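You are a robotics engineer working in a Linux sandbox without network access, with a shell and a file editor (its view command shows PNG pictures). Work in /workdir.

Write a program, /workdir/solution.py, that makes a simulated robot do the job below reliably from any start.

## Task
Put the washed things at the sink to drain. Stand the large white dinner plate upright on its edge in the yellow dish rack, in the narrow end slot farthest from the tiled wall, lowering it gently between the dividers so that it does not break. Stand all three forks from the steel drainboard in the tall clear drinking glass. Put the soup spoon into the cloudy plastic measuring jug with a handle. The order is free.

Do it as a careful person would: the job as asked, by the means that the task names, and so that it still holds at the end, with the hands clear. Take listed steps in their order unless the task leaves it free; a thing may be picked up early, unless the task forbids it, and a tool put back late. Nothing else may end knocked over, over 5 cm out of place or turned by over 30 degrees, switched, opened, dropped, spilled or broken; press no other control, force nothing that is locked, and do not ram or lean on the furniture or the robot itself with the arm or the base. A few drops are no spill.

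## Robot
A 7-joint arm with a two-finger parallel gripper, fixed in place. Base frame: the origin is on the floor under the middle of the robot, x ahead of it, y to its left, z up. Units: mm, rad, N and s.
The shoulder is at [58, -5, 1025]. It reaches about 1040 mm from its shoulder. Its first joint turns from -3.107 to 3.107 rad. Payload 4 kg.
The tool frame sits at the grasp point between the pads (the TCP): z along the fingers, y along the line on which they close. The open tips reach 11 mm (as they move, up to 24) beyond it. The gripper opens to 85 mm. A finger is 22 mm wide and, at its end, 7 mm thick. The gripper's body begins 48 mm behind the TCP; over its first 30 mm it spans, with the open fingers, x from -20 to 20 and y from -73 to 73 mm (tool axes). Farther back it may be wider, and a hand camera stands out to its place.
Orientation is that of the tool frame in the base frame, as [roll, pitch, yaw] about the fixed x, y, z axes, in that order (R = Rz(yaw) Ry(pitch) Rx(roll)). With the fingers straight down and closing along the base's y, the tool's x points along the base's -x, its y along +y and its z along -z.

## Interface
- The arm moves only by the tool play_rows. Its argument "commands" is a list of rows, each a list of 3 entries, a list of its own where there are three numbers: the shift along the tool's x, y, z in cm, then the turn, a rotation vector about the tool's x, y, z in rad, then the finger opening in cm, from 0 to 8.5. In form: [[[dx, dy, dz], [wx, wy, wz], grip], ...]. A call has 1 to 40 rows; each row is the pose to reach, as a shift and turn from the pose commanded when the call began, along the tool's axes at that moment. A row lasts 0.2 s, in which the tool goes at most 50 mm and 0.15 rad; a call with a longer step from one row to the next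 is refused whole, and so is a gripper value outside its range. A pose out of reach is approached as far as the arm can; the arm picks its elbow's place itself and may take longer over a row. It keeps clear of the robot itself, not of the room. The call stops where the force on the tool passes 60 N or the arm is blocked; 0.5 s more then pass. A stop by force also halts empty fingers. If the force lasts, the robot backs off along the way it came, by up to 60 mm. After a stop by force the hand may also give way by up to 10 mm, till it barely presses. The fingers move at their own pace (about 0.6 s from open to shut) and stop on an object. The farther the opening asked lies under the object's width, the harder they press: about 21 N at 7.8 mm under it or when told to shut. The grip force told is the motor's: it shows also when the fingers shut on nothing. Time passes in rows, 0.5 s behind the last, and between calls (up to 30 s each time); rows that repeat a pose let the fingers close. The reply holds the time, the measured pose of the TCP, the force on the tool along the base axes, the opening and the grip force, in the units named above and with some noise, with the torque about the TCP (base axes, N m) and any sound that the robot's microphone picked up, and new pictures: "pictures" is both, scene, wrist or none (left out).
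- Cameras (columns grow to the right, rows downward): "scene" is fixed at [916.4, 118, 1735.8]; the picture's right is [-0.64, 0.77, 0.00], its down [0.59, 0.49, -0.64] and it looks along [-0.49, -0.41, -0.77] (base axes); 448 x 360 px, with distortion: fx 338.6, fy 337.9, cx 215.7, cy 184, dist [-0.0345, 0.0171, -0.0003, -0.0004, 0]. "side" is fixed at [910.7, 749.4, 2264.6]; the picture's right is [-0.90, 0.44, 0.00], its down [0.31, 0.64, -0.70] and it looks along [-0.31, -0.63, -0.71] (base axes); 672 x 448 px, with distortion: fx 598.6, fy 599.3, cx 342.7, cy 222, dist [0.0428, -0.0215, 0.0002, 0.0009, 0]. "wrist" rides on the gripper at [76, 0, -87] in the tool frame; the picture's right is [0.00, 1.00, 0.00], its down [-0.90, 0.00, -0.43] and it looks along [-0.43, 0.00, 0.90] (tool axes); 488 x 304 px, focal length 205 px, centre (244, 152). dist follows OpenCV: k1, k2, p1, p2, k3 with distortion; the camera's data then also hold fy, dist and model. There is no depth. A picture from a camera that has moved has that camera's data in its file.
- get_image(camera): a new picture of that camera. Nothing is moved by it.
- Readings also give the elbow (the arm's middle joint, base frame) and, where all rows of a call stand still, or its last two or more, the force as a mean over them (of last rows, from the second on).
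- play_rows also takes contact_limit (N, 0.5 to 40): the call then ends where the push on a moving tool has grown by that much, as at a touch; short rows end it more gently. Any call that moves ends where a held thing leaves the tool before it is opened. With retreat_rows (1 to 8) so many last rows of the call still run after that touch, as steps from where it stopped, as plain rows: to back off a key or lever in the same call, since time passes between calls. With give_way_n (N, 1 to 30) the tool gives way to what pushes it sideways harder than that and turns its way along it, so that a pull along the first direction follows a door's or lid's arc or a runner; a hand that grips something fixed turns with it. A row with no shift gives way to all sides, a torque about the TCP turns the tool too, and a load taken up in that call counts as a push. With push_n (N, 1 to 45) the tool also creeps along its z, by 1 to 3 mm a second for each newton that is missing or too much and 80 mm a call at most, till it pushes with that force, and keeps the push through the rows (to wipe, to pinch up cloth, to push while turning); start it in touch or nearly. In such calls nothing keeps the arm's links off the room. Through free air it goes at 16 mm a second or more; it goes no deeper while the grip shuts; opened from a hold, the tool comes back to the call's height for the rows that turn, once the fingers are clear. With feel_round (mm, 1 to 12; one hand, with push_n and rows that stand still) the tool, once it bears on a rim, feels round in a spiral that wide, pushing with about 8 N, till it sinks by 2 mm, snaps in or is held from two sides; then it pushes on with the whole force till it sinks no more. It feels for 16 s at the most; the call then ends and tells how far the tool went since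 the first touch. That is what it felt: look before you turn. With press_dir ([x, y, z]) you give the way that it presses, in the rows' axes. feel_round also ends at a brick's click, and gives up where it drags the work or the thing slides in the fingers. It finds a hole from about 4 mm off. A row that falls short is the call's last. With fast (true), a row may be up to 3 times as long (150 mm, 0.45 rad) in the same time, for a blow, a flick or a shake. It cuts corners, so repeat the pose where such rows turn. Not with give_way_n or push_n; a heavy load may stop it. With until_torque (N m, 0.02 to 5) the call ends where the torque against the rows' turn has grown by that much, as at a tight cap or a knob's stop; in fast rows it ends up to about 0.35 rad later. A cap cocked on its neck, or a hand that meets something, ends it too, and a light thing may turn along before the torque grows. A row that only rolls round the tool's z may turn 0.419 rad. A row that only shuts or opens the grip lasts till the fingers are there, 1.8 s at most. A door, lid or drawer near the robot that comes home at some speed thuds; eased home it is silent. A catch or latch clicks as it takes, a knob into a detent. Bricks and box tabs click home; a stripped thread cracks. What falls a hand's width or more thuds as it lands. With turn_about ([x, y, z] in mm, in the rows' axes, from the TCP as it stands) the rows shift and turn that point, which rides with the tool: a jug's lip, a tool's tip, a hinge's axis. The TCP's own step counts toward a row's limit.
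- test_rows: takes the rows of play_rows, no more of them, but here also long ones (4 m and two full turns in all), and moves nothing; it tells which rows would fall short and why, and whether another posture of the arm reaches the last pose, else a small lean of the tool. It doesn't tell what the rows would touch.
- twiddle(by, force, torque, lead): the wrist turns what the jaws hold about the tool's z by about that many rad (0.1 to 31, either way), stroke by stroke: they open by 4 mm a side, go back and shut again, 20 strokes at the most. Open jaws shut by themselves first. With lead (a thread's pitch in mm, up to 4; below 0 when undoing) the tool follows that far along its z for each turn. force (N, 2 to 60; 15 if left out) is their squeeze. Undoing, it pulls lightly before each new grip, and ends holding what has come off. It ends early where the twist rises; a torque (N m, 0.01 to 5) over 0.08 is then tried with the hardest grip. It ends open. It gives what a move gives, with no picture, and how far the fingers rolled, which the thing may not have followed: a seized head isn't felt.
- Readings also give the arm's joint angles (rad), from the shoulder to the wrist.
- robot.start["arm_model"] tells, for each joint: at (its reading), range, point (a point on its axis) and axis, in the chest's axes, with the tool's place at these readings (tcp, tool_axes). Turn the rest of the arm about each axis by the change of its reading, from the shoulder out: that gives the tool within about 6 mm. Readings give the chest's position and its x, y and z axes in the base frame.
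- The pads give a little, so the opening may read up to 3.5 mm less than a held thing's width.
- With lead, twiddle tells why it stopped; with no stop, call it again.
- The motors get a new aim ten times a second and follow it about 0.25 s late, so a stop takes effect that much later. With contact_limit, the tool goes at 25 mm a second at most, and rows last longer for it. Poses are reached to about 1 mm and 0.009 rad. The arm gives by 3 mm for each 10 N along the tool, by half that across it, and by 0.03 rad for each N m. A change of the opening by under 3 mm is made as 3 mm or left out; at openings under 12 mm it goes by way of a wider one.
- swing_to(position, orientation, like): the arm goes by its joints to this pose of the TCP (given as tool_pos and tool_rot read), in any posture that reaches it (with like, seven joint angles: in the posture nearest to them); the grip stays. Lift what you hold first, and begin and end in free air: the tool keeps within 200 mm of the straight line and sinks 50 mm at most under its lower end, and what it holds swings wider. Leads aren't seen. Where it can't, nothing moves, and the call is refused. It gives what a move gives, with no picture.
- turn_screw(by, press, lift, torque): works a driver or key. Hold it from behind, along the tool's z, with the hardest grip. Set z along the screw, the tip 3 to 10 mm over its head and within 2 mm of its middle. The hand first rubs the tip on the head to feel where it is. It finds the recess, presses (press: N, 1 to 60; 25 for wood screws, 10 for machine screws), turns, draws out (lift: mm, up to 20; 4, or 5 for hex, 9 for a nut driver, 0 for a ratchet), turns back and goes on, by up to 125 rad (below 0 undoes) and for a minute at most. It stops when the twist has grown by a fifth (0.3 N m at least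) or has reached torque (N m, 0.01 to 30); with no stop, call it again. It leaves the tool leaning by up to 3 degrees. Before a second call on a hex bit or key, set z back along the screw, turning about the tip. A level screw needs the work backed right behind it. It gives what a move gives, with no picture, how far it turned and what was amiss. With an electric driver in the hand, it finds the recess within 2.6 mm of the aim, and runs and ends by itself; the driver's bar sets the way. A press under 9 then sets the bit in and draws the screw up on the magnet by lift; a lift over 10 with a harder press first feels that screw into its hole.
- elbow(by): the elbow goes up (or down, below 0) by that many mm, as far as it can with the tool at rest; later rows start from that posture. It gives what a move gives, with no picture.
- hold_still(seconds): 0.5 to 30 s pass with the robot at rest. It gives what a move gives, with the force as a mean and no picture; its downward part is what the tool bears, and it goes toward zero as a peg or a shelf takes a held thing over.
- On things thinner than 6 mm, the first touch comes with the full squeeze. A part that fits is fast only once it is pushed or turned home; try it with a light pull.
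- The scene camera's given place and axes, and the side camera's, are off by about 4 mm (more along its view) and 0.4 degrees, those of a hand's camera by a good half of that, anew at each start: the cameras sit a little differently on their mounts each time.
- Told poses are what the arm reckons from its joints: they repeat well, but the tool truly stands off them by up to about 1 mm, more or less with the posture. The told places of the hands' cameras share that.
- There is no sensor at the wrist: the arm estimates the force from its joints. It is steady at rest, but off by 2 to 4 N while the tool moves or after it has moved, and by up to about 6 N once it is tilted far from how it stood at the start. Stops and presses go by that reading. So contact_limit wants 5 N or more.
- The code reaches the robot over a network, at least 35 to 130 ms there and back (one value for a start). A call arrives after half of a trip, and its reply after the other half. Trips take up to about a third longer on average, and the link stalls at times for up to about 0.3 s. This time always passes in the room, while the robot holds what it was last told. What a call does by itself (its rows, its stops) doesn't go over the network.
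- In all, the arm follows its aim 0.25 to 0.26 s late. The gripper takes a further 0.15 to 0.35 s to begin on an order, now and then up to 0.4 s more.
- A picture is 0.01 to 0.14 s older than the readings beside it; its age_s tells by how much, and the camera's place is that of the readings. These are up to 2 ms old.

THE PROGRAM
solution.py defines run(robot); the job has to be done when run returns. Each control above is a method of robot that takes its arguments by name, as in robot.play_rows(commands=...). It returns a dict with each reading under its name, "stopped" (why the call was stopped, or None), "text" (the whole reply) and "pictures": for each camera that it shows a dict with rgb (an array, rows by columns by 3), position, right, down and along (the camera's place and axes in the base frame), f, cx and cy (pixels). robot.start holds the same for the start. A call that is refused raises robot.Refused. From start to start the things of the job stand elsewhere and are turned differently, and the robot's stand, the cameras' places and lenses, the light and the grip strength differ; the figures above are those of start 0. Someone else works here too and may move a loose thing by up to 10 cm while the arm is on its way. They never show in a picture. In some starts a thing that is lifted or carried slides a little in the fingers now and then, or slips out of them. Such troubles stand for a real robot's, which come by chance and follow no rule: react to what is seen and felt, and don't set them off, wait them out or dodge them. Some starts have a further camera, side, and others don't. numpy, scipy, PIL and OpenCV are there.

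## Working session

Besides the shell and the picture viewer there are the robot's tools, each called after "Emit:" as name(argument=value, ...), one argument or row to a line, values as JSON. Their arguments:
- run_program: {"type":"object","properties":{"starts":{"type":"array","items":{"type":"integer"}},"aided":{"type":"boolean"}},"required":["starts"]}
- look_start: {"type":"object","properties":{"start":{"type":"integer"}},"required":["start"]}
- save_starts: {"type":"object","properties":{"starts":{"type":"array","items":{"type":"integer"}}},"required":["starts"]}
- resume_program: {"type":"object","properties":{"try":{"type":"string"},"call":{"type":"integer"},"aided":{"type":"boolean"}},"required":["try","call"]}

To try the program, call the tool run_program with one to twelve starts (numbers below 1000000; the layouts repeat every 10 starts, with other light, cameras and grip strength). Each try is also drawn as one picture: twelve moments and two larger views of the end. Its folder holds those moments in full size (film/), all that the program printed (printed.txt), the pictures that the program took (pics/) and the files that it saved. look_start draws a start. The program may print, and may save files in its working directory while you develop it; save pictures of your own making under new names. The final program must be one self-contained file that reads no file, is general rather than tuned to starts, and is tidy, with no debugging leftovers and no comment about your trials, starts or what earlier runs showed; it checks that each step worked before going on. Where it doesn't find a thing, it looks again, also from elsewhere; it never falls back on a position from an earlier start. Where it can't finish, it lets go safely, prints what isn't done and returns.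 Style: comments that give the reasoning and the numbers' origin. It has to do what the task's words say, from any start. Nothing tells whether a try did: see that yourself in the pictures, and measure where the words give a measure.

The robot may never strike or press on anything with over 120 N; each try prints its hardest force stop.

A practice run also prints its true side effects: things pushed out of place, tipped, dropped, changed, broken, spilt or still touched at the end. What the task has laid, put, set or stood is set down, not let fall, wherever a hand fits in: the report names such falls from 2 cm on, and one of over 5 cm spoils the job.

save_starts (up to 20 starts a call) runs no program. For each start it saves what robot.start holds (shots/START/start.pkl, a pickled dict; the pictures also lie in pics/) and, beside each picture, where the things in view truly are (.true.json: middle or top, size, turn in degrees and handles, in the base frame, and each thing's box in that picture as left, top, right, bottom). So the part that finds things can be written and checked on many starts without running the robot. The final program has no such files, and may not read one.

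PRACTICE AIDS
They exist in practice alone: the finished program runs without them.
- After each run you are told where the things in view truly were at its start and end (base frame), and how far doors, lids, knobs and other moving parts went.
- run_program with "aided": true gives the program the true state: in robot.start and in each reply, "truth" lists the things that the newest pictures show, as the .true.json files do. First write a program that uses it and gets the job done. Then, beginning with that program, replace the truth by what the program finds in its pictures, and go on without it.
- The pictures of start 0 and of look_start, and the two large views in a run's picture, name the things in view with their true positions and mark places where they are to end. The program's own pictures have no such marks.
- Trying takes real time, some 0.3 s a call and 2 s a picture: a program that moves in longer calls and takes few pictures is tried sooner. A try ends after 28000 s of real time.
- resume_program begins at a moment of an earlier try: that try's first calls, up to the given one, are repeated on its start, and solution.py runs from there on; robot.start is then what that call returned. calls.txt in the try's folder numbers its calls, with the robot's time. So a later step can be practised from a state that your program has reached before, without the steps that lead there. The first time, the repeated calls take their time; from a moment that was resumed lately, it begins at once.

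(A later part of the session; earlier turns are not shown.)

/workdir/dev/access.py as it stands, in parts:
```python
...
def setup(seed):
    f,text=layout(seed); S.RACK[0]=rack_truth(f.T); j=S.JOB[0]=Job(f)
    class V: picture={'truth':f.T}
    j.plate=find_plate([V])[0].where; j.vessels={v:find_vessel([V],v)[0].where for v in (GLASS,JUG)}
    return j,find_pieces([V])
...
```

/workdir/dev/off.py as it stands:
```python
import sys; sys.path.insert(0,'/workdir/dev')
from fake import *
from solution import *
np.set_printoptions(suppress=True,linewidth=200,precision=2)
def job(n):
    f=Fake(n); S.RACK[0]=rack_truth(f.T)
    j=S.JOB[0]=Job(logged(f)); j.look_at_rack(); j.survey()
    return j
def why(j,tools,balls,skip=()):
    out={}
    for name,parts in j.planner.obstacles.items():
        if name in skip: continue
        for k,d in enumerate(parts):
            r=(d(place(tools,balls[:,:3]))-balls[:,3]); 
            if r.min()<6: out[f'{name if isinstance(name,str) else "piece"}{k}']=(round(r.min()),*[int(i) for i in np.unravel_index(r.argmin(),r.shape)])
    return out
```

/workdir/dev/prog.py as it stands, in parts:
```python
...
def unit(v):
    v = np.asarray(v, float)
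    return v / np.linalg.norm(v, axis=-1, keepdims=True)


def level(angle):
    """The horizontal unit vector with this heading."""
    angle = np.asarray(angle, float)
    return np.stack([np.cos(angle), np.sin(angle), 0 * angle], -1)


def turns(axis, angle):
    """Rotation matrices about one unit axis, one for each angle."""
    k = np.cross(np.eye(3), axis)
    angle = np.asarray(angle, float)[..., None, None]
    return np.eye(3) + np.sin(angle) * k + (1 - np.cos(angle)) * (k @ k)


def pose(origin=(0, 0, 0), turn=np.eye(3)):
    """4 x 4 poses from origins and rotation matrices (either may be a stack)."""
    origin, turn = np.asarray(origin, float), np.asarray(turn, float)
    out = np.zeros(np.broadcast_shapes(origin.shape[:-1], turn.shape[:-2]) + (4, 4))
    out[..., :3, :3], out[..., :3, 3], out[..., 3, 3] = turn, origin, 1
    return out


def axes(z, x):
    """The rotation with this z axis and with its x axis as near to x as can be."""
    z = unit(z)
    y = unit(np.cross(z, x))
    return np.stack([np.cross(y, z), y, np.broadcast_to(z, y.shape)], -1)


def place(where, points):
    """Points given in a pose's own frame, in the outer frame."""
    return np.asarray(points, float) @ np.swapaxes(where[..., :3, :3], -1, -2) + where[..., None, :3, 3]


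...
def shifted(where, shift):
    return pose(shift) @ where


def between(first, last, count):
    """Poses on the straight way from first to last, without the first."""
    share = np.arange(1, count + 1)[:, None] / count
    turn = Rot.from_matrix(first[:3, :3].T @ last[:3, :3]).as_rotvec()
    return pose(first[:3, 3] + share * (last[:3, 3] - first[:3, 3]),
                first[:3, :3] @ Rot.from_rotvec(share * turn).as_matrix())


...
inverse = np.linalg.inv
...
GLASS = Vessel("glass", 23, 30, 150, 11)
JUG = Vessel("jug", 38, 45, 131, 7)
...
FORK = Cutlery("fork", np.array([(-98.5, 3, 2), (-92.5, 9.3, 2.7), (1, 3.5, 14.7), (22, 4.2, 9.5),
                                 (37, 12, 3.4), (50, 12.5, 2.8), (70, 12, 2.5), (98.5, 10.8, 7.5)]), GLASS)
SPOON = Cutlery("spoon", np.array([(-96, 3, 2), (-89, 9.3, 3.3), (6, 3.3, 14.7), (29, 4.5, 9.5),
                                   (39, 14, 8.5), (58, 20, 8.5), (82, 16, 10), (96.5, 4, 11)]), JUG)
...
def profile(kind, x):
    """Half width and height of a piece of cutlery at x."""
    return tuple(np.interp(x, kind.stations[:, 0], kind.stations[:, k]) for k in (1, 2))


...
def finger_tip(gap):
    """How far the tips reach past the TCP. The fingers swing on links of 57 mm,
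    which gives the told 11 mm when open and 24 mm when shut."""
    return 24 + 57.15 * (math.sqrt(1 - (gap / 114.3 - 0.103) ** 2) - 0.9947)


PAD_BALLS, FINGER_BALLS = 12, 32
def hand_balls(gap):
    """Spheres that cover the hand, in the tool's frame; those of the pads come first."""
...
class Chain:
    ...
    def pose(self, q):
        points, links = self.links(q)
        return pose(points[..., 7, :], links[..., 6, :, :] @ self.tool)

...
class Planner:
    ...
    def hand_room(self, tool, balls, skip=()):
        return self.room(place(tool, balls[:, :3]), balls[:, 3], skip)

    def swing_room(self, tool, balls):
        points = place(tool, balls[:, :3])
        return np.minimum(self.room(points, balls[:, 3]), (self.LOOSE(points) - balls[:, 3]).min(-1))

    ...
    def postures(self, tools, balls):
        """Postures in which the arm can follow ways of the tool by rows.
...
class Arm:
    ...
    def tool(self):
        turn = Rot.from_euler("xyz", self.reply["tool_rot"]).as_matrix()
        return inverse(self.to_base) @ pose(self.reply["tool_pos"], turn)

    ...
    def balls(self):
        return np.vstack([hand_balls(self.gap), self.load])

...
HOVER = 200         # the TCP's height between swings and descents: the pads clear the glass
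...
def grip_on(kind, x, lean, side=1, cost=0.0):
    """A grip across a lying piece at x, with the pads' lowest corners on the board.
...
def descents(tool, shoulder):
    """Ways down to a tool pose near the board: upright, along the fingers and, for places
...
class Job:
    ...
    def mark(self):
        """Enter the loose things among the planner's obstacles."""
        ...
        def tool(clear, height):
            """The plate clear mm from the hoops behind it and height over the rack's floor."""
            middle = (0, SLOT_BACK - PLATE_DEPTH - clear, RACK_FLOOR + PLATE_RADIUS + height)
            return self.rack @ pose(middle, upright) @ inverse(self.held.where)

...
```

```bash
cat /tmp/a1.txt /tmp/a2.txt; ps aux | grep -c "dev/"; ps aux | grep "dev/" | head
```

```text
0 2 - fork [606. 172.] -51 jug [468. 143.] glass [ 318. -204.] sh [ 290. -552.] 6s
1 2 r fork [480. 192.] 166 jug [361. 123.] glass [ 413. -175.] sh [ 340. -551.] 18s
2 2 R fork [606. 105.] -65 jug [446. 159.] glass [322.   9.] sh [ 290. -552.] 21s
4 0 r fork [575. 193.] -47 jug [449. 111.] glass [352.  53.] sh [ 290. -552.] 18s
5 2 R fork [620.  11.] -94 jug [323.  72.] glass [393. -73.] sh [ 340. -551.] 52s
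7 3 S spoon [430.  94.] -171 jug [343. 224.] glass [406.  -2.] sh [ 290. -552.] 1s
9 1 - fork [587. 193.] 102 jug [471. 257.] glass [320. -49.] sh [ 340. -551.] 5s
10 1 r fork [564. 127.] 156 jug [441.  44.] glass [309.  13.] sh [ 290. -552.] 23s
12 1 - fork [399. 177.] 160 jug [398.  69.] glass [ 413. -163.] sh [ 340. -551.] 17s
13 2 R fork [634.   4.] 85 jug [328. 263.] glass [400.   8.] sh [ 290. -552.] 23s
14 2 S fork [563. 190.] 93 jug [466. 161.] glass [331. -22.] sh [ 240. -552.] 0s
14 3 S spoon [375. 155.] -107 jug [466. 161.] glass [331. -22.] sh [ 240. -552.] 0s
15 1 - fork [458. 145.] 149 jug [453.  48.] glass [ 394. -120.] sh [ 290. -552.] 17s
15 3 S spoon [335.   3.] -104 jug [453.  48.] glass [ 394. -120.] sh [ 290. -552.] 1s
16 0 R fork [544. 182.] 175 jug [443.   6.] glass [ 340. -189.] sh [ 240. -552.] 79s
17 2 - fork [441. 141.] -54 jug [371.  76.] glass [303. -62.] sh [ 290. -552.] 13s
17 3 R spoon [637.  15.] -95 jug [371.  76.] glass [303. -62.] sh [ 290. -552.] 31s
18 2 R fork [405. 175.] 159 jug [578. 160.] glass [ 380. -138.] sh [ 290. -552.] 196s
50 3 S spoon [466. 159.] -111 jug [327. 150.] glass [397. -64.] sh [ 290. -552.] 0s
51 3 - spoon [590. 156.] 110 jug [500.  67.] glass [ 323. -145.] sh [ 240. -501.] 11s
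52 2 S fork [529. 193.] 12 jug [520.  94.] glass [360. -72.] sh [ 290. -552.] 0s
56 2 r fork [589. 124.] 142 jug [462.  63.] glass [282.  55.] sh [ 240. -501.] 8s
56 3 S spoon [432. 186.] 28 jug [462.  63.] glass [282.  55.] sh [ 240. -501.] 0s
57 1 S fork [394. 173.] 32 jug [506.  38.] glass [346.  16.] sh [ 289. -602.] 0s
57 3 R spoon [617. -80.] -91 jug [506.  38.] glass [346.  16.] sh [ 289. -602.] 27s
58 1 r fork [617. 137.] 90 jug [535.  -6.] glass [ 403. -148.] sh [ 240. -552.] 15s
58 2 R fork [398. 184.] 151 jug [535.  -6.] glass [ 403. -148.] sh [ 240. -552.] 205s
59 1 S fork [ 331. -126.] 43 jug [311.  24.] glass [ 396. -183.] sh [ 290. -552.] 0s
61 2 S fork [354. 132.] -173 jug [381. 260.] glass [388. -30.] sh [ 340. -551.] 0s
62 3 R spoon [ 626. -109.] 90 jug [510. 242.] glass [385.  -0.] sh [ 340. -551.] 20s
63 0 S fork [483. -18.] -115 jug [361.   8.] glass [ 419. -161.] sh [ 340. -551.] 1s
63 3 S spoon [617.  -1.] 84 jug [361.   8.] glass [ 419. -161.] sh [ 340. -551.] 0s
64 2 S fork [416.  21.] 95 jug [502.   6.] glass [ 353. -197.] sh [ 240. -552.] 0s
64 3 R spoon [597. 142.] -81 jug [502.   6.] glass [ 353. -197.] sh [ 240. -552.] 25s
66 1 S fork [ 374. -117.] -11 jug [398. 201.] glass [ 377. -195.] sh [ 290. -552.] 0s
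66 2 R fork [621.  59.] 90 jug [398. 201.] glass [ 377. -195.] sh [ 290. -552.] 48s
67 0 S fork [595. 187.] 79 jug [465.  75.] glass [298. -74.] sh [ 290. -552.] 0s
67 2 S fork [626. -54.] -66 jug [465.  75.] glass [298. -74.] sh [ 290. -552.] 0s
68 0 S fork [381.  93.] 161 jug [544. 154.] glass [399. -30.] sh [ 340. -551.] 0s
69 3 - spoon [360. 101.] 170 jug [482. 184.] glass [354.  23.] sh [ 289. -602.] 4s
70 3 r spoon [634.  75.] 109 jug [489.  82.] glass [ 381. -126.] sh [ 340. -551.] 6s
73 1 R fork [366. 175.] -174 jug [331.  11.] glass [ 322. -141.] sh [ 290. -552.] 105s
9
agent      446  0.0  0.1   6252  5272 ?        Ss   13:07   0:00 bash /dev/fd/3
agent     5711  0.0  0.0   6252  3500 ?        S    22:20   0:00 bash /dev/fd/3
agent     5712  0.0  0.0   5992  3076 ?        S    22:20   0:00 bash /dev/fd/3
agent     5716  0.0  0.0   5992  2668 ?        S    22:20   0:00 bash /dev/fd/3
agent     5735  0.0  0.0   6252  3500 ?        S    22:30   0:00 bash /dev/fd/3
agent     5736  0.0  0.0   5992  3012 ?        S    22:30   0:00 bash /dev/fd/3
agent     5742  0.0  0.0   4320  2668 ?        S    22:30   0:00 grep dev/
```

```bash
cd /workdir && pkill -f dev/access.py; cat > dev/acc2.py <<'E'
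import sys; sys.path.insert(0,'/workdir/dev')
from access import *
def grips(kind,xs,leans,rolls):
    out=[]
    for x,lean,roll,side in itertools.product(xs,leans,rolls,(1,-1)):
        g=grip_on(kind,x,lean,side); pivot=pose((x,0,profile(kind,x)[1]-1))
        t=pivot@pose(turn=turns(X,math.radians(roll)))@inverse(pivot)@g.tool
        c=place(t,[(a*11,b*(g.opening/2+7),finger_tip(g.opening)) for a in(1,-1) for b in(1,-1)])
        out.append(shifted(t,-c[:,2].min()*Z))
    return np.array(out)
def presses(kind):
    out=[]
    for x,h,lean,spin in itertools.product((-88,-50,0,50),np.radians(np.arange(0,360,30)),np.radians((12,28,42)),range(4)):
        turn=axes(level(h)*math.sin(lean)-Z*math.cos(lean),level(h+spin*math.pi/2))
        out.append(pose(np.array([x,0,profile(kind,x)[1]+5])-24*turn[:,2],turn))
    return np.array(out)
def ways_of(tool,sh,leaning):
    W=list(descents(tool,sh))
    if leaning:
        home=unit((sh-tool[:3,3])*(1,1,0))
        for a,b,sl in ((0,0.35,0),(0,0.65,0),(0.8,0.6,0),(-0.8,0.6,0),(0,0.4,0.35)):
            h=turns(Z,a)@home; low=shifted(tool,25*Z)
            top=pose(tool[:3,3]*(1,1,0)+HOVER*Z+sl*150*h,turns(np.cross(Z,h),b)@tool[:3,:3])
            W.append(np.concatenate([[top],between(top,low,6),[tool]]))
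    return W
def feasible(j,p,tools,leaning,gap=24):
    pl=j.planner; tools=p.where@tools; balls=hand_balls(gap); skip=(id(p),)
    tools=tools[pl.hand_room(tools,balls[PAD_BALLS:],skip)>4]
    if len(tools): tools=tools[np.unique(pl.postures(tools[:,None],balls)[0])]
    if not len(tools): return False
    tools=tools[np.random.default_rng(0).permutation(len(tools))]
    for k in range(0,len(tools),10):
        W=np.array([w for t in tools[k:k+10] for w in ways_of(t,pl.chain.points[1],leaning)])
        W=W[(pl.hand_room(W,balls[PAD_BALLS:],skip).min(1)>4)&(pl.swing_room(W[:,0],balls)>16)&(pl.hand_room(W,balls[:PAD_BALLS],skip+('counter',)).min(1)>2)]
        if len(W) and len(pl.postures(W,balls)[0]): return True
    return False
base=((-80,-60,-30,-3,12),(0,18,-18,36,-36))
fine=((-85,-70,-50,-28,-3,12,45,65),range(-45,46,9))
G={k:dict(base=grips(k,*base,(0,)),fine=grips(k,*fine,(0,)),roll=grips(k,*fine,(12,-12)),press=presses(k)) for k in (FORK,SPOON)} if 0 else {k.name:dict(base=grips(k,*base,(0,)),fine=grips(k,*fine,(0,)),roll=grips(k,*fine,(12,-12)),press=presses(k)) for k in (FORK,SPOON)}
for seed in range(int(sys.argv[1]),int(sys.argv[2])):
    j,P=setup(seed)
    for k,p in enumerate(P):
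        g=G[p.kind.name]; j.pieces=[p]; j.stowed={GLASS:1,JUG:0}; j.mark()
        if feasible(j,p,g['base'],False): continue
        r=''
        for name in ('base','fine','roll','press'):
            r+=name[0].upper() if feasible(j,p,g[name],True,0 if name=='press' else 24) else '-'
        jug=j.planner.obstacles.pop('jug'); r+='J' if feasible(j,p,g['fine'],True) else '-'
        print(seed,k,r,p.kind.name,p.where[:2,3].round(),round(math.degrees(math.atan2(p.where[1,0],p.where[0,0]))),'jug',j.vessels[JUG][:2,3].round(),'glass',j.vessels[GLASS][:2,3].round(),'sh',j.planner.chain.points[1][:2].round(),flush=True)
E
export OMP_NUM_THREADS=1 OPENBLAS_NUM_THREADS=1; time (timeout 550 python dev/acc2.py 0 50 > /tmp/a1.txt & timeout 550 python dev/acc2.py 50 100 > /tmp/a2.txt; wait); cat /tmp/a1.txt /tmp/a2.txt > /tmp/a.txt; cut -d' ' -f3 /tmp/a.txt | sort | uniq -c; grep -E "^[0-9]+ [0-9] --" /tmp/a.txt
```

```text
      3 -----
      8 ---P-
      1 ---PJ
     42 --RP-
      4 --RPJ
     14 -FRPJ
      1 BF-PJ
      5 BFRPJ
0 2 ----- fork [606. 172.] -51 jug [468. 143.] glass [ 318. -204.] sh [ 290. -552.]
1 2 --RP- fork [480. 192.] 166 jug [361. 123.] glass [ 413. -175.] sh [ 340. -551.]
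2 2 --RP- fork [606. 105.] -65 jug [446. 159.] glass [322.   9.] sh [ 290. -552.]
4 0 --RP- fork [575. 193.] -47 jug [449. 111.] glass [352.  53.] sh [ 290. -552.]
5 2 --RP- fork [620.  11.] -94 jug [323.  72.] glass [393. -73.] sh [ 340. -551.]
9 1 --RP- fork [587. 193.] 102 jug [471. 257.] glass [320. -49.] sh [ 340. -551.]
10 1 --RP- fork [564. 127.] 156 jug [441.  44.] glass [309.  13.] sh [ 290. -552.]
12 1 --RPJ fork [399. 177.] 160 jug [398.  69.] glass [ 413. -163.] sh [ 340. -551.]
13 2 --RP- fork [634.   4.] 85 jug [328. 263.] glass [400.   8.] sh [ 290. -552.]
16 0 --RP- fork [544. 182.] 175 jug [443.   6.] glass [ 340. -189.] sh [ 240. -552.]
17 3 ---P- spoon [637.  15.] -95 jug [371.  76.] glass [303. -62.] sh [ 290. -552.]
18 2 --RP- fork [405. 175.] 159 jug [578. 160.] glass [ 380. -138.] sh [ 290. -552.]
24 2 --RP- fork [611. 121.] -68 jug [426. 159.] glass [337. -57.] sh [ 240. -501.]
25 0 --RP- fork [568. 165.] -53 jug [505. -13.] glass [ 280. -155.] sh [ 240. -552.]
30 3 --RP- spoon [428. 190.] 153 jug [339. 107.] glass [ 340. -190.] sh [ 240. -552.]
31 3 --RPJ spoon [631. 112.] -100 jug [452. -18.] glass [289. -30.] sh [ 240. -552.]
34 0 --RP- fork [613.  63.] 94 jug [403. 220.] glass [ 402. -148.] sh [ 289. -602.]
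35 1 --RP- fork [411. 185.] 166 jug [489.  29.] glass [344.  42.] sh [ 240. -552.]
35 3 --RP- spoon [604. 154.] 104 jug [489.  29.] glass [344.  42.] sh [ 240. -552.]
38 2 ---P- fork [625. 182.] 113 jug [537.  15.] glass [315. -17.] sh [ 290. -551.]
38 3 --RP- spoon [417. 196.] 2 jug [537.  15.] glass [315. -17.] sh [ 290. -551.]
39 3 --RP- spoon [634.  79.] 84 jug [434. 179.] glass [ 356. -178.] sh [ 290. -552.]
41 3 --RP- spoon [619. 173.] -73 jug [554.  80.] glass [ 388. -180.] sh [ 340. -551.]
42 2 ---P- fork [627. -20.] 102 jug [535.   7.] glass [341.  21.] sh [ 289. -602.]
43 0 --RP- fork [626. 154.] -80 jug [452.  70.] glass [ 286. -209.] sh [ 240. -552.]
43 3 --RP- spoon [603.  48.] 117 jug [452.  70.] glass [ 286. -209.] sh [ 240. -552.]
44 2 ---P- fork [ 639. -126.] 93 jug [317. 197.] glass [ 316. -103.] sh [ 340. -551.]
47 2 ---P- fork [359. 177.] -5 jug [552.  44.] glass [386. -87.] sh [ 289. -602.]
47 3 ----- spoon [634. 130.] 109 jug [552.  44.] glass [386. -87.] sh [ 289. -602.]
48 3 --RP- spoon [ 631. -120.] 81 jug [494. 236.] glass [363. -74.] sh [ 240. -552.]
49 1 ---P- fork [493. 167.] -30 jug [467.  11.] glass [ 363. -107.] sh [ 289. -602.]
51 3 --RP- spoon [590. 156.] 110 jug [500.  67.] glass [ 323. -145.] sh [ 240. -501.]
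56 2 --RP- fork [589. 124.] 142 jug [462.  63.] glass [282.  55.] sh [ 240. -501.]
57 3 --RP- spoon [617. -80.] -91 jug [506.  38.] glass [346.  16.] sh [ 289. -602.]
58 1 --RP- fork [617. 137.] 90 jug [535.  -6.] glass [ 403. -148.] sh [ 240. -552.]
58 2 --RP- fork [398. 184.] 151 jug [535.  -6.] glass [ 403. -148.] sh [ 240. -552.]
59 1 --RPJ fork [ 331. -126.] 43 jug [311.  24.] glass [ 396. -183.] sh [ 290. -552.]
62 3 --RP- spoon [ 626. -109.] 90 jug [510. 242.] glass [385.  -0.] sh [ 340. -551.]
63 3 --RP- spoon [617.  -1.] 84 jug [361.   8.] glass [ 419. -161.] sh [ 340. -551.]
64 3 --RP- spoon [597. 142.] -81 jug [502.   6.] glass [ 353. -197.] sh [ 240. -552.]
66 2 --RP- fork [621.  59.] 90 jug [398. 201.] glass [ 377. -195.] sh [ 290. -552.]
69 3 --RP- spoon [360. 101.] 170 jug [482. 184.] glass [354.  23.] sh [ 289. -602.]
70 3 ---P- spoon [634.  75.] 109 jug [489.  82.] glass [ 381. -126.] sh [ 340. -551.]
73 3 --RP- spoon [627. -11.] -78 jug [331.  11.] glass [ 322. -141.] sh [ 290. -552.]
76 3 --RP- spoon [554. 162.] -59 jug [333.  77.] glass [418. -27.] sh [ 240. -552.]
79 1 --RP- fork [602. 131.] -81 jug [412.  28.] glass [290.  39.] sh [ 240. -552.]
80 3 --RPJ spoon [586. 105.] 110 jug [470.  64.] glass [ 283. -205.] sh [ 290. -552.]
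81 2 ----- fork [343. 192.] -168 jug [439. 115.] glass [310.  36.] sh [ 289. -602.]
82 2 --RP- fork [590. 151.] -38 jug [397. 216.] glass [ 400. -155.] sh [ 290. -552.]
87 2 --RP- fork [369. 178.] -179 jug [434.  39.] glass [ 390. -168.] sh [ 340. -551.]
90 1 --RP- fork [503. 160.] -32 jug [492.  41.] glass [375. -72.] sh [ 340. -551.]
92 3 --RP- spoon [639. 199.] -99 jug [356.  36.] glass [ 291. -119.] sh [ 340. -551.]
93 1 --RP- fork [413. 185.] 176 jug [447.   1.] glass [356. -89.] sh [ 290. -552.]
95 3 ---PJ spoon [332. 168.] -142 jug [387.  90.] glass [ 408. -153.] sh [ 340. -551.]
96 0 --RP- fork [628. 161.] -96 jug [414. 157.] glass [383. -64.] sh [ 290. -552.]
97 1 ---P- fork [548. 164.] -34 jug [309. 183.] glass [341. -72.] sh [ 240. -552.]
97 3 --RP- spoon [ 621. -128.] -95 jug [309. 183.] glass [341. -72.] sh [ 240. -552.]
99 3 --RP- spoon [572. 199.] -79 jug [467. 112.] glass [359. -74.] sh [ 290. -552.]
real	1m19.693s
user	2m26.043s
sys	0m3.562s
```

```bash
cd /workdir && cat build.sh && wc -l src/*.py && cat src/00_head.py src/10_sizes.py src/20_plan.py; ps aux | grep python | head
```

```text
#!/bin/bash
# truth: truth stubs + logging; logged: real perception + logging; final: the program itself
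cd /workdir
case $1 in
truth) cat src/*.py dev/aid.py dev/truthsense.py > solution.py;;
logged) cat src/*.py dev/aid.py > solution.py;;
final) cat src/*.py > solution.py;;
esac
cat src/*.py > dev/prog.py
   97 src/00_head.py
   92 src/10_sizes.py
  237 src/20_plan.py
  111 src/30_arm.py
  138 src/40_view.py
  127 src/50_fit.py
  168 src/60_find.py
  122 src/70_ways.py
  599 src/80_job.py
 1691 total
"""Put the washed things at the sink to drain.

The forks go into the glass and the spoon into the jug, heads down; then the
plate is stood in the rack's end slot. The plate comes last because, once
upright, it would be in the arm's way to the glass.

Everything is reckoned in the rack's frame, in mm: the origin lies on the
counter under the rack's middle, x runs along the counter toward the
drainboard, y toward the tiled wall and z up. The rack, the things and their
seat in the fingers are found in pictures. Only sizes are given: those of the
things, the hand and the fittings round the rack, all measured in pictures.
"""
import copy
import itertools
import math
from collections import namedtuple

import cv2
import numpy as np
from scipy import ndimage, optimize
from scipy.spatial.transform import Rotation as Rot

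X, Y, Z = np.eye(3)


class Trouble(Exception):
    """A step has not worked; the text says why."""


# --------------------------------------------------------------------------
# Geometry
# --------------------------------------------------------------------------

def unit(v):
    v = np.asarray(v, float)
    return v / np.linalg.norm(v, axis=-1, keepdims=True)


def level(angle):
    """The horizontal unit vector with this heading."""
    angle = np.asarray(angle, float)
    return np.stack([np.cos(angle), np.sin(angle), 0 * angle], -1)


def turns(axis, angle):
    """Rotation matrices about one unit axis, one for each angle."""
    k = np.cross(np.eye(3), axis)
    angle = np.asarray(angle, float)[..., None, None]
    return np.eye(3) + np.sin(angle) * k + (1 - np.cos(angle)) * (k @ k)


def pose(origin=(0, 0, 0), turn=np.eye(3)):
    """4 x 4 poses from origins and rotation matrices (either may be a stack)."""
    origin, turn = np.asarray(origin, float), np.asarray(turn, float)
    out = np.zeros(np.broadcast_shapes(origin.shape[:-1], turn.shape[:-2]) + (4, 4))
    out[..., :3, :3], out[..., :3, 3], out[..., 3, 3] = turn, origin, 1
    return out


def axes(z, x):
    """The rotation with this z axis and with its x axis as near to x as can be."""
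    z = unit(z)
    y = unit(np.cross(z, x))
    return np.stack([np.cross(y, z), y, np.broadcast_to(z, y.shape)], -1)


def place(where, points):
    """Points given in a pose's own frame, in the outer frame."""
    return np.asarray(points, float) @ np.swapaxes(where[..., :3, :3], -1, -2) + where[..., None, :3, 3]


def carried(where, balls):
    """A thing's spheres (x, y, z, radius) in the frame in which where is given."""
    return np.column_stack([place(where, balls[:, :3]), balls[:, 3]])


def shifted(where, shift):
    return pose(shift) @ where


def between(first, last, count):
    """Poses on the straight way from first to last, without the first."""
    share = np.arange(1, count + 1)[:, None] / count
    turn = Rot.from_matrix(first[:3, :3].T @ last[:3, :3]).as_rotvec()
    return pose(first[:3, 3] + share * (last[:3, 3] - first[:3, 3]),
                first[:3, :3] @ Rot.from_rotvec(share * turn).as_matrix())


def apart(first, last):
    """Distance and angle between two poses."""
    return (np.linalg.norm(last[:3, 3] - first[:3, 3]),
            Rot.from_matrix(first[:3, :3].T @ last[:3, :3]).magnitude())


inverse = np.linalg.inv


# --------------------------------------------------------------------------
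# Sizes
# --------------------------------------------------------------------------

COUNTER = 850       # its height over the floor

# The rack: a square crate with two rows of hoops as dividers.
RACK_HALF, RACK_WALL, RACK_TOP, RACK_FLOOR = 227.5, 10, 100, 11
HOOP_X, HOOP_PITCH, HOOP_THICK, HOOP_TOP = (47, 157), 52, 8, 79
HOOP_Y = HOOP_PITCH * np.arange(-3.5, 4)
SLOT_BACK = HOOP_Y[1] - HOOP_THICK / 2      # the face of the hoop behind the end slot

# The drainboard, from the rack to the dishwasher and from its lip to the splashback.
BOARD_X, BOARD_Y = (RACK_HALF, 685), (-248, 315)

# The plate's own frame: the middle of its rim's upper edge, z out of the dish.
PLATE_RADIUS, PLATE_DEPTH, PLATE_FOOT = 125, 28, 76
RIM_SLOPE = math.radians(28)
PLATE = namedtuple("Plate", "name")("plate")

Vessel = namedtuple("Vessel", "name foot mouth height floor")
GLASS = Vessel("glass", 23, 30, 150, 11)
JUG = Vessel("jug", 38, 45, 131, 7)
JUG_HANDLE = [(48, 0, 110), (78, 0, 111), (91, 0, 95), (88, 0, 52), (76, 0, 40), (44, 0, 40)]   # 12 mm thick

# Cutlery as it lies, in its own frame: x toward the head, z up from the board.
# Each station gives x, half the width and the height of the upper face.
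Cutlery = namedtuple("Cutlery", "name stations vessel")
FORK = Cutlery("fork", np.array([(-98.5, 3, 2), (-92.5, 9.3, 2.7), (1, 3.5, 14.7), (22, 4.2, 9.5),
                                 (37, 12, 3.4), (50, 12.5, 2.8), (70, 12, 2.5), (98.5, 10.8, 7.5)]), GLASS)
SPOON = Cutlery("spoon", np.array([(-96, 3, 2), (-89, 9.3, 3.3), (6, 3.3, 14.7), (29, 4.5, 9.5),
                                   (39, 14, 8.5), (58, 20, 8.5), (82, 16, 10), (96.5, 4, 11)]), JUG)

# A piece that has slipped out may land face down. It then rests on its neck and its
# tip, with the handle 2 degrees up.
CUTLERY = [FORK, SPOON] + [
    Cutlery("upturned " + name, stations @ [(1, 0, -0.035), (0, 1, 0), (0, 0, -1)] + 17 * Z, vessel)
    for name, stations, vessel in (FORK, SPOON)]

WANTED = {GLASS: 3, JUG: 1}     # how many pieces belong in each vessel

Thing = namedtuple("Thing", "kind where")


def profile(kind, x):
    """Half width and height of a piece of cutlery at x."""
    return tuple(np.interp(x, kind.stations[:, 0], kind.stations[:, k]) for k in (1, 2))


def cutlery_balls(kind):
    """Spheres (x, y, z, radius) that cover a piece of cutlery."""
    x = np.linspace(kind.stations[0, 0] + 6, kind.stations[-1, 0] - 6, 12)
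    half, top = profile(kind, x)
    return np.column_stack([x, 0 * x, top - 1, np.maximum(half, 7)])


def vessel_balls(vessel):
    """Spheres that cover a vessel's body."""
    return np.array([(0, 0, z, vessel.mouth + 4) for z in np.linspace(15, vessel.height - 15, 5)])


def plate_balls():
    """Spheres that cover the plate's rim and foot."""
    ring = level(np.arange(24) * math.pi / 12)
    return np.vstack([np.column_stack([(PLATE_RADIUS - 4) * ring - 4 * Z, np.full(24, 5)]),
                      np.column_stack([PLATE_FOOT * ring[::2] - (PLATE_DEPTH - 5) * Z, np.full(12, 5)])])


def finger_tip(gap):
    """How far the tips reach past the TCP. The fingers swing on links of 57 mm,
    which gives the told 11 mm when open and 24 mm when shut."""
    return 24 + 57.15 * (math.sqrt(1 - (gap / 114.3 - 0.103) ** 2) - 0.9947)


PAD_BALLS, FINGER_BALLS = 12, 32


def hand_balls(gap):
    """Spheres that cover the hand, in the tool's frame; those of the pads come first."""
    tip = finger_tip(gap)
    sides = list(itertools.product((-1, 1), (-1, 1)))
    balls = [(7 * a, b * (gap / 2 + 3.5), tip - back, 4.5) for a, b in sides for back in (4.5, 16, 28)]
    heel, knuckle = np.array([gap / 2 + 20, tip - 46]), np.array([55 + min(gap, 30) / 4, -65 - 0.27 * gap])
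    for y, z in [(gap / 2 + 8, tip - 42), heel, (heel + knuckle) / 2, knuckle, (20, -62)]:
        balls += [(8 * a, b * y, z, 10) for a, b in sides]
    balls += [(0, side * 22, z, radius) for side in (-1, 1) for z, radius in ((-68, 22), (-92, 26))]
    balls += [(0, 0, z, 42) for z in range(-125, -300, -35)]
    balls += [(-44, 0, -102, 25), (56, 0, -113, 14), (84, 0, -100, 26)]     # plug box, strut, camera
    balls += [(60, y, -152, 23) for y in (-26, 0, 26)]                      # the arm's vision module
    return np.array(balls, float)


# --------------------------------------------------------------------------
# Kinematics and obstacles
# --------------------------------------------------------------------------

class Chain:
    """The arm's kinematics from the told arm model, for many postures at once."""

    def __init__(self, start, from_base):
        model = start["arm_model"]
        chest = from_base @ pose(start["chest position"], np.transpose(start["chest axes"]))
        self.low, self.high = np.array(model["range"]).T
        self.points = place(chest, model["point"] + [model["tcp"]])
        self.axes = unit(model["axis"] @ chest[:3, :3].T)
        tool = Rot.from_matrix(chest[:3, :3] @ np.transpose(model["tool_axes"])).as_matrix()
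        # From here on the model is that of the arm with all joints at zero, straight up.
        self.points, links = self.links(-np.array(model["at"]))
        self.axes = np.einsum("jab,jb->ja", links, self.axes)
        self.tool = links[6] @ tool

    def links(self, q):
        """The joints' points (and the TCP), and how each link is turned."""
        turn, links = np.eye(3), []
        points = [np.broadcast_to(self.points[0], q.shape[:-1] + (3,))]
        for j in range(q.shape[-1]):
            turn = turn @ turns(self.axes[j], q[..., j])
            links.append(turn)
            points.append(points[-1] + turn @ (self.points[j + 1] - self.points[j]))
        return np.stack(points, -2), np.stack(links, -3)

    def pose(self, q):
        points, links = self.links(q)
        return pose(points[..., 7, :], links[..., 6, :, :] @ self.tool)

    def solve(self, tool, swivel, branch):
        """Postures for tool poses, with the third joint at swivel and the sixth of
        the sign branch. Also how far each stays from the joints' ends (below 0: none)."""
        turn = tool[..., :3, :3] @ self.tool.T
        wrist = tool[..., :3, 3] + turn @ (self.points[5] - self.points[7])
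        ahead = np.cross(self.axes[1], self.axes[0])
        reach = (wrist - self.points[1]) @ axes(self.axes[0], ahead)
        upper, fore = (np.linalg.norm(self.points[j + 2] - self.points[j]) for j in (1, 3))
        # A first guess as if the joints' axes met; Newton's steps take up their offsets.
        q = np.zeros(np.broadcast_shapes(reach.shape[:-1], np.shape(swivel), np.shape(branch)) + (5,))
        q[..., 2] = swivel
        q[..., 3] = np.arccos(np.clip(((reach ** 2).sum(-1) - upper ** 2 - fore ** 2) / (2 * upper * fore),
                                      -0.95, 0.98))
        out, up = fore * np.sin(q[..., 3]), upper + fore * np.cos(q[..., 3])
        out, aside = out * np.cos(q[..., 2]), -out * np.sin(q[..., 2])
        q[..., 1] = np.arccos(np.clip(reach[..., 2] / np.hypot(up, out), -1, 1)) - np.arctan2(out, up)
        q[..., 0] = (np.arctan2(reach[..., 1], reach[..., 0])
                     - np.arctan2(aside, up * np.sin(q[..., 1]) + out * np.cos(q[..., 1])))
        for _ in range(4):
            points, links = self.links(q)
            rates = np.stack([np.cross(links[..., j, :, :] @ self.axes[j], points[..., 5, :] - points[..., j, :])
                              for j in (0, 1, 3)], -2)
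            step = np.linalg.solve(rates @ np.swapaxes(rates, -1, -2) + 10 * np.eye(3),
                                   rates @ (wrist - points[..., 5, :])[..., None])
            q[..., [0, 1, 3]] += np.clip(step[..., 0], -0.3, 0.3)
        # The three wrist joints are the z-y-z Euler angles of the turn that remains.
        points, links = self.links(q)
        basis = axes(self.axes[4], np.cross(self.axes[5], self.axes[4]))
        m = basis.T @ np.swapaxes(links[..., 3, :, :], -1, -2) @ turn @ basis
        hand = [np.arctan2(branch * m[..., 1, 2], branch * m[..., 0, 2]),
                branch * np.arccos(np.clip(m[..., 2, 2], -1, 1)),
                np.sign(self.axes[6] @ self.axes[4]) * np.arctan2(branch * m[..., 2, 1], -branch * m[..., 2, 0])]
        q = np.concatenate([q[..., :4], np.stack(hand, -1)], -1)
        spare = np.minimum(q - self.low, self.high - q).min(-1)
        return q, np.where(np.linalg.norm(points[..., 5, :] - wrist, axis=-1) < 1.5, spare, -1.0)


# An obstacle is a function that gives points' distances from it.

def box(x, y, z):
    low, high = np.array([x, y, z], float).T

    def distance(points):
        out = np.abs(points - (low + high) / 2) - (high - low) / 2
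        return np.linalg.norm(np.maximum(out, 0), axis=-1) + np.minimum(out.max(-1), 0)
    return distance


def rod(first, last, radius):
    first, span = np.asarray(first, float), np.subtract(last, first)

    def distance(points):
        off = points - first
        share = np.clip((off * span).sum(-1) / (span * span).sum(-1), 0, 1)
        return np.linalg.norm(off - share[..., None] * span, axis=-1) - radius
    return distance


def drum(where, radius, low, high):
    """A cylinder about a pose's z axis."""
    def distance(points):
        own = (points - where[:3, 3]) @ where[:3, :3]
        out = np.hypot(own[..., 0], own[..., 1]) - radius
        over = np.maximum(own[..., 2] - high, low - own[..., 2])
        return np.hypot(np.maximum(out, 0), np.maximum(over, 0)) + np.minimum(np.maximum(out, over), 0)
    return distance


def hoops(points):
    """The obstacle that the rack's dividers make, each taken as a solid slab."""
    y = points[..., 1]
    nearest = np.clip(np.round((y - HOOP_Y[0]) / HOOP_PITCH), 0, len(HOOP_Y) - 1) * HOOP_PITCH + HOOP_Y[0]
    own = np.stack([np.abs(points[..., 0]), y - nearest, points[..., 2]], -1)
    return box(HOOP_X, (-HOOP_THICK / 2, HOOP_THICK / 2), (0, HOOP_TOP))(own)


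def moved(distance, where):
    """An obstacle that is given in the frame of a pose."""
    return lambda points: distance((points - where[:3, 3]) @ where[:3, :3])


def fittings(rack=np.eye(4)):
    """The rack at this pose, and what stands fixed round it."""
    inner = RACK_HALF - RACK_WALL
    whole, high = (-RACK_HALF, RACK_HALF), (0, RACK_TOP)
    sides = (-RACK_HALF, -inner), (inner, RACK_HALF)
    walls = [box(whole, side, high) for side in sides] + [box(side, whole, high) for side in sides]
    bar = [(660, 290, 525), (660, 282, 350), (660, -393, 118), (1200, -393, 118)]
    spray = [(0, 0, 1000), (-6, -40, 790), (-147, 187, 517), (-140, 180, 330)]
    return {
        "counter": [box((-1500, BOARD_X[1]), (BOARD_Y[0] - 5, 400), (-850, 0))],
        "wall": [box((-1500, 1500), (BOARD_Y[1], 900), (-850, 2000))],
        "dishwasher": [box((BOARD_X[1], 1400), (-330, 400), (-850, 580))]
        + [rod(a, b, 14) for a, b in zip(bar, bar[1:])],
        "tap": [rod(a, b, 45) for a, b in zip(spray, spray[1:])] + [box((-450, -90), (130, 400), (0, 330))],
        "rack": [moved(part, rack) for part in walls + [hoops]],
    }


def travel(first, last):
    """The cost of a swing between two postures."""
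    return 0.5 * np.linalg.norm(last - first, axis=-1)


class Planner:
    """Finds postures and ways that keep the arm, the hand and its load off the obstacles."""

    # Elbow up or swung up to 90 degrees aside, each with both ways to bend the wrist.
    SWIVEL, BRANCH = (grid.ravel() for grid in np.meshgrid(np.linspace(-1.6, 1.6, 9), (1, -1)))

    LEAN_BACK = -0.22       # swings are refused where the second joint leans back by 0.3 rad

    # Loose things may be moved unseen, so swings keep above the tallest of them.
    LOOSE = staticmethod(box((-RACK_HALF, BOARD_X[1]), BOARD_Y, (0, GLASS.height - 10)))

    def __init__(self, chain):
        self.chain = chain
        self.obstacles = fittings()
        self.random = np.random.default_rng(0)

    def room(self, points, radii, skip=()):
        """The least distance of each set of spheres from the obstacles."""
        least = np.full(points.shape[:-2], np.inf)
        for name, parts in self.obstacles.items():
            if name not in skip:
                for distance in parts:
                    least = np.minimum(least, (distance(points) - radii).min(-1))
        return least

    def hand_room(self, tool, balls, skip=()):
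        return self.room(place(tool, balls[:, :3]), balls[:, 3], skip)

    def swing_room(self, tool, balls):
        points = place(tool, balls[:, :3])
        return np.minimum(self.room(points, balls[:, 3]), (self.LOOSE(points) - balls[:, 3]).min(-1))

    def arm_room(self, q, balls):
        """The room that the arm's links have, and that the hand has from them."""
        points, links = self.chain.links(q)
        base, shoulder, elbow, wrist = (points[..., j, None, :] for j in (0, 1, 3, 5))
        share = np.linspace(0, 1, 6)[:, None]
        spots = np.concatenate([shoulder + share[2:] * (elbow - shoulder), elbow + share[1:] * (wrist - elbow)], -2)
        # The links are 45 mm in radius and the joints 55; the arm sets its elbow up
        # to 30 mm off the place asked for.
        radii = np.array([65, 70, 78, 85, 72, 64, 58, 54, 55])
        hand = place(pose(points[..., 7, :], links[..., 6, :, :] @ self.chain.tool), balls[:, :3])
        own = np.minimum(rod(base - 200 * Z, shoulder, 65)(hand), rod(shoulder, elbow, 65)(hand))
        return np.minimum(self.room(spots, radii), (own - balls[:, 3]).min(-1))

    def postures(self, tools, balls):
        """Postures in which the arm can follow ways of the tool by rows.

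        tools holds some ways of equally many poses each. Returns, for each posture
        found, the way's number, the joint angles along it and a cost for awkwardness."""
        q, spare = self.chain.solve(tools[:, None], self.SWIVEL[:, None], self.BRANCH[:, None])
        spare = spare.min(-1)
        bend = np.abs(q[..., 5]).min(-1)
        # A straight wrist or elbow makes joints race, and so does a jump between two poses.
        fine = ((spare > 0.06) & (bend > 0.25) & (q[..., 3].min(-1) > 0.35) & (q[..., 1].min(-1) > self.LEAN_BACK)
                & (np.abs(np.diff(q, axis=2)).max((2, 3), initial=0) < 0.7))
        way, q, spare, bend = np.nonzero(fine)[0], q[fine], spare[fine], bend[fine]
        room = self.arm_room(q, balls).min(-1)
        cost = (0.6 * np.abs(q[:, 0, 2]) + 6 * np.maximum(0.3 - spare, 0) + 3 * np.maximum(0.6 - bend, 0)
                + np.maximum(40 - room, 0) / 20)
        return way[room > 10], q[room > 10], cost[room > 10]

    def route(self, first, last, balls, allowed=None):
        """Postures to swing through from first to last: straight if that is free, else
        by way of one or two postures drawn at random. allowed may rule out tool poses."""
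        def room(q):
            tool = self.chain.pose(q)
            least = np.minimum(self.swing_room(tool, balls), self.arm_room(q, balls))
            return least if allowed is None else np.where(allowed(tool), least, -1)

        ends = room(np.array([first, last]))

        def free(a, b):
            q = np.linspace(a, b, 2 + int(np.abs(b - a).max() / 0.03))
            # 25 mm of room is wanted, but an end may be tighter, and so may the way near it.
            wanted = np.minimum(25, np.minimum(ends[0] - 2 + 40 * np.abs(q - first).max(1),
                                               ends[1] - 2 + 40 * np.abs(q - last).max(1)))
            return all((room(q[part]) >= wanted[part]).all() for part in (slice(2, None, 5), slice(None)))

        if free(first, last):
            return [last]
        for spread in (0.25, 0.5, 0.9):
            via = (first + self.random.uniform(0, 1, (500, 1)) * (last - first)
                   + spread * self.random.normal(size=(500, 7)) * (0.6, 0.6, 0.6, 0.8, 1, 1, 1))
            via = np.clip(via, self.chain.low + 0.1, self.chain.high - 0.1)
            via = via[(room(via) > 30) & (via[:, 1] > self.LEAN_BACK) & (via[:, 3] > 0.3)]
            via = via[np.argsort(np.linalg.norm(via - first, axis=1) + np.linalg.norm(via - last, axis=1))][:50]
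            heads, tails = [], []
            for q in via:
                head, tail = free(first, q), free(q, last)
                if head and tail:
                    return [q, last]
                heads += [q] * head
                tails += [q] * tail
            for a, b in itertools.product(heads[:8], tails[:8]):
                if free(a, b):
                    return [a, b, last]
        return None


agent     5798  0.0  0.0   4320  2644 ?        S    22:34   0:00 grep python
```

```bash
cd /workdir && cat src/70_ways.py
```

```text
# --------------------------------------------------------------------------
# Grips and ways
# --------------------------------------------------------------------------

HOVER = 200         # the TCP's height between swings and descents: the pads clear the glass
PLATE_OPENING = 22  # 8 mm to spare on either side of the rim

Grip = namedtuple("Grip", "tool opening cost")      # tool: in the frame of a lying piece


def grip_on(kind, x, lean, side=1, cost=0.0):
    """A grip across a lying piece at x, with the pads' lowest corners on the board.

    The fingers point toward the head by lean (degrees) and are open by 7 mm a side.
    The camera is over the head for side 1 and over the handle for side -1."""
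    lean, opening = math.radians(lean), 2 * profile(kind, x)[0] + 14
    turn = axes(X * math.sin(lean) - Z * math.cos(lean), side * X)
    tips = np.array([x + 8 * math.sin(lean), 0, 11 * abs(math.sin(lean))])
    return Grip(pose(tips - finger_tip(opening) * turn[:, 2], turn), opening, cost)


def stowing_grips(kind):
    """Grips 160 mm from the tip, which can then reach the floor of the glass. The hand
    leans far enough for its camera to show the head, and so how the piece sits."""
    return [grip_on(kind, -60, lean, cost=cost) for lean, cost in ((42, 0), (49, 0.3), (35, 0.4), (28, 1.2))]


def shifting_grips(kind):
    """Grips for laying a piece down elsewhere; best upright and near its middle."""
    return [grip_on(kind, x, lean, side, abs(x) / 60 + abs(lean) / 40)
            for x in (-80, -60, -30, -3, 12) for lean in (0, 18, -18, 36, -36) for side in (1, -1)]


def rakes(side):
    """The shut fingers on the board, 8 mm behind a piece's neck, to push it toward its y
    times side. The neck arches 13 mm high, and the centre of mass lies under it."""
    corners = np.array([(x, y, finger_tip(0)) for x in (-11, 11) for y in (-7, 7)])
    found = []
    for heading, lean, spin in itertools.product(np.radians(np.arange(0, 360, 30)), np.radians((12, 28, 42)), range(4)):
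        turn = axes(level(heading) * math.sin(lean) - Z * math.cos(lean), level(heading + spin * math.pi / 2))
        tips = corners @ turn.T
        low = tips[:, 2].min()
        # Where the fingers' edges pass the neck's height; the foremost of them does the pushing.
        edges = tips + np.maximum(13 + low - tips[:, 2:], 0) * turn[:, 2] / turn[2, 2]
        ahead = side * np.maximum(side * edges[:, 1], side * tips[:, 1])
        front = np.argmax(side * ahead)
        if tips[front, 2] - low < 9:
            x = edges[side * ahead > side * ahead[front] - 2, 0].mean()
            found.append(Grip(pose((3 - x, -12 * side - ahead[front], -low), turn), 0,
                              lean + np.ptp(np.sort(side * ahead)[-2:]) / 5))
    return found


def descents(tool, shoulder):
    """Ways down to a tool pose near the board: upright, along the fingers and, for places
    at the end of the arm's reach, slanting from its side. The last 25 mm are upright."""
    home = turns(Z, (-0.7, 0, 0.7)) @ unit((shoulder - tool[:3, 3]) * (1, 1, 0))
    out = np.vstack([Z, -tool[:3, 2], Z + 0.7 * home])
    rise = out * ((HOVER - 25 - tool[2, 3]) / out[:, 2])[:, None]
    shifts = np.linspace(1, 0, 7)[:, None] * rise[:, None] + 25 * Z
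    return pose(np.concatenate([shifts, 0 * shifts[:, :1]], 1)) @ tool


def insertion(kind, centre, heading, lift):
    """Poses of a piece from over its vessel's mouth down to lift above its floor.

    The tip keeps to the near side and the handle leans away from the hand, toward
    heading. So each piece comes to rest on the far rim, clear of the next one's way."""
    vessel, far = kind.vessel, level(heading)
    tip = np.array([kind.stations[-1, 0], 0, kind.stations[-1, 2] - 1])
    near, tilt = (12, 8) if vessel is GLASS else (16, 16)
    poses = []
    for height, share in ((225, 0.3), (vessel.height + 12, 0.4), (vessel.height / 2, 0.8),
                          (vessel.floor + lift, 1)):
        angle = math.radians(share * tilt)
        turn = axes(Z * math.sin(angle) - far * math.cos(angle), -Z)
        poses.append(pose(centre - share * near * far + height * Z - turn @ tip, turn))
    return np.array(poses)


def over_board(points, margin=0):
    x, y = points[..., 0], points[..., 1]
    return (x > BOARD_X[0] + margin) & (y > BOARD_Y[0] + margin)


def sight(tools, spots, height, loaded):
    """How well the hand camera at each tool pose shows a thing of this height at each spot, 0 to 1."""
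    cameras = tools @ CAMERA
    eyes, good = cameras[:, None, :3, 3], 1.0
    for z in (0, height):
        own = place(inverse(cameras), spots + z * Z)
        aside, down = np.moveaxis(own[..., :2] / np.maximum(own[..., 2:], 1e-3), -1, 0)
        # The picture spans 1.19 by 0.74 each way, less the thing's width. The fingers fill
        # its lower middle, and a held piece its middle column.
        good = good * ((abs(aside) < 1.0) & (down > -0.58) & (down < np.interp(abs(aside), (0.6, 0.9), (-0.05, 0.3)))
                       & (abs(aside) >= 0.27 * loaded))
    off = eyes - (spots + height / 2 * Z)
    good = good * np.interp(np.linalg.norm(off, axis=-1), (320, 600), (1, 0))
    if height:
        # The glass shows best from 20 to 40 degrees off upright, with the bare board behind it.
        good = good * np.interp(np.hypot(off[..., 0], off[..., 1]) / off[..., 2], (0.1, 0.4, 0.85, 1.4), (0.3, 1, 1, 0.2))
        behind = spots + (spots - eyes) * height / (eyes[..., 2:] - height)
        good = good * np.where(over_board(behind, 30) & over_board(spots + off * RACK_TOP / eyes[..., 2:] * X), 1, 0.45)
    return good


def plate_grip(azimuth, pitch):
    """The tool on the plate's rim, in the plate's frame. It points inward and down by
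    pitch, and the TCP lies 11 mm within the edge, half way through the 5 mm thick rim."""
    out = level(azimuth)
    return pose((PLATE_RADIUS - 11) * out - 8.4 * Z,
                axes(-out * math.cos(pitch) - Z * math.sin(pitch), np.cross(out, Z)))


def hanging(heading, pitch, x, y, load):
    """The tool over x, y with its load 25 mm above the rack. Its x axis stays level,
    so that the plate's weight never twists it between the pads."""
    ahead = level(heading)
    turn = axes(ahead * math.cos(pitch) - Z * math.sin(pitch), np.cross(Z, ahead))
    return pose((x, y, RACK_TOP + 25 - (load[:, :3] @ turn[2] - load[:, 3]).min()), turn)
```

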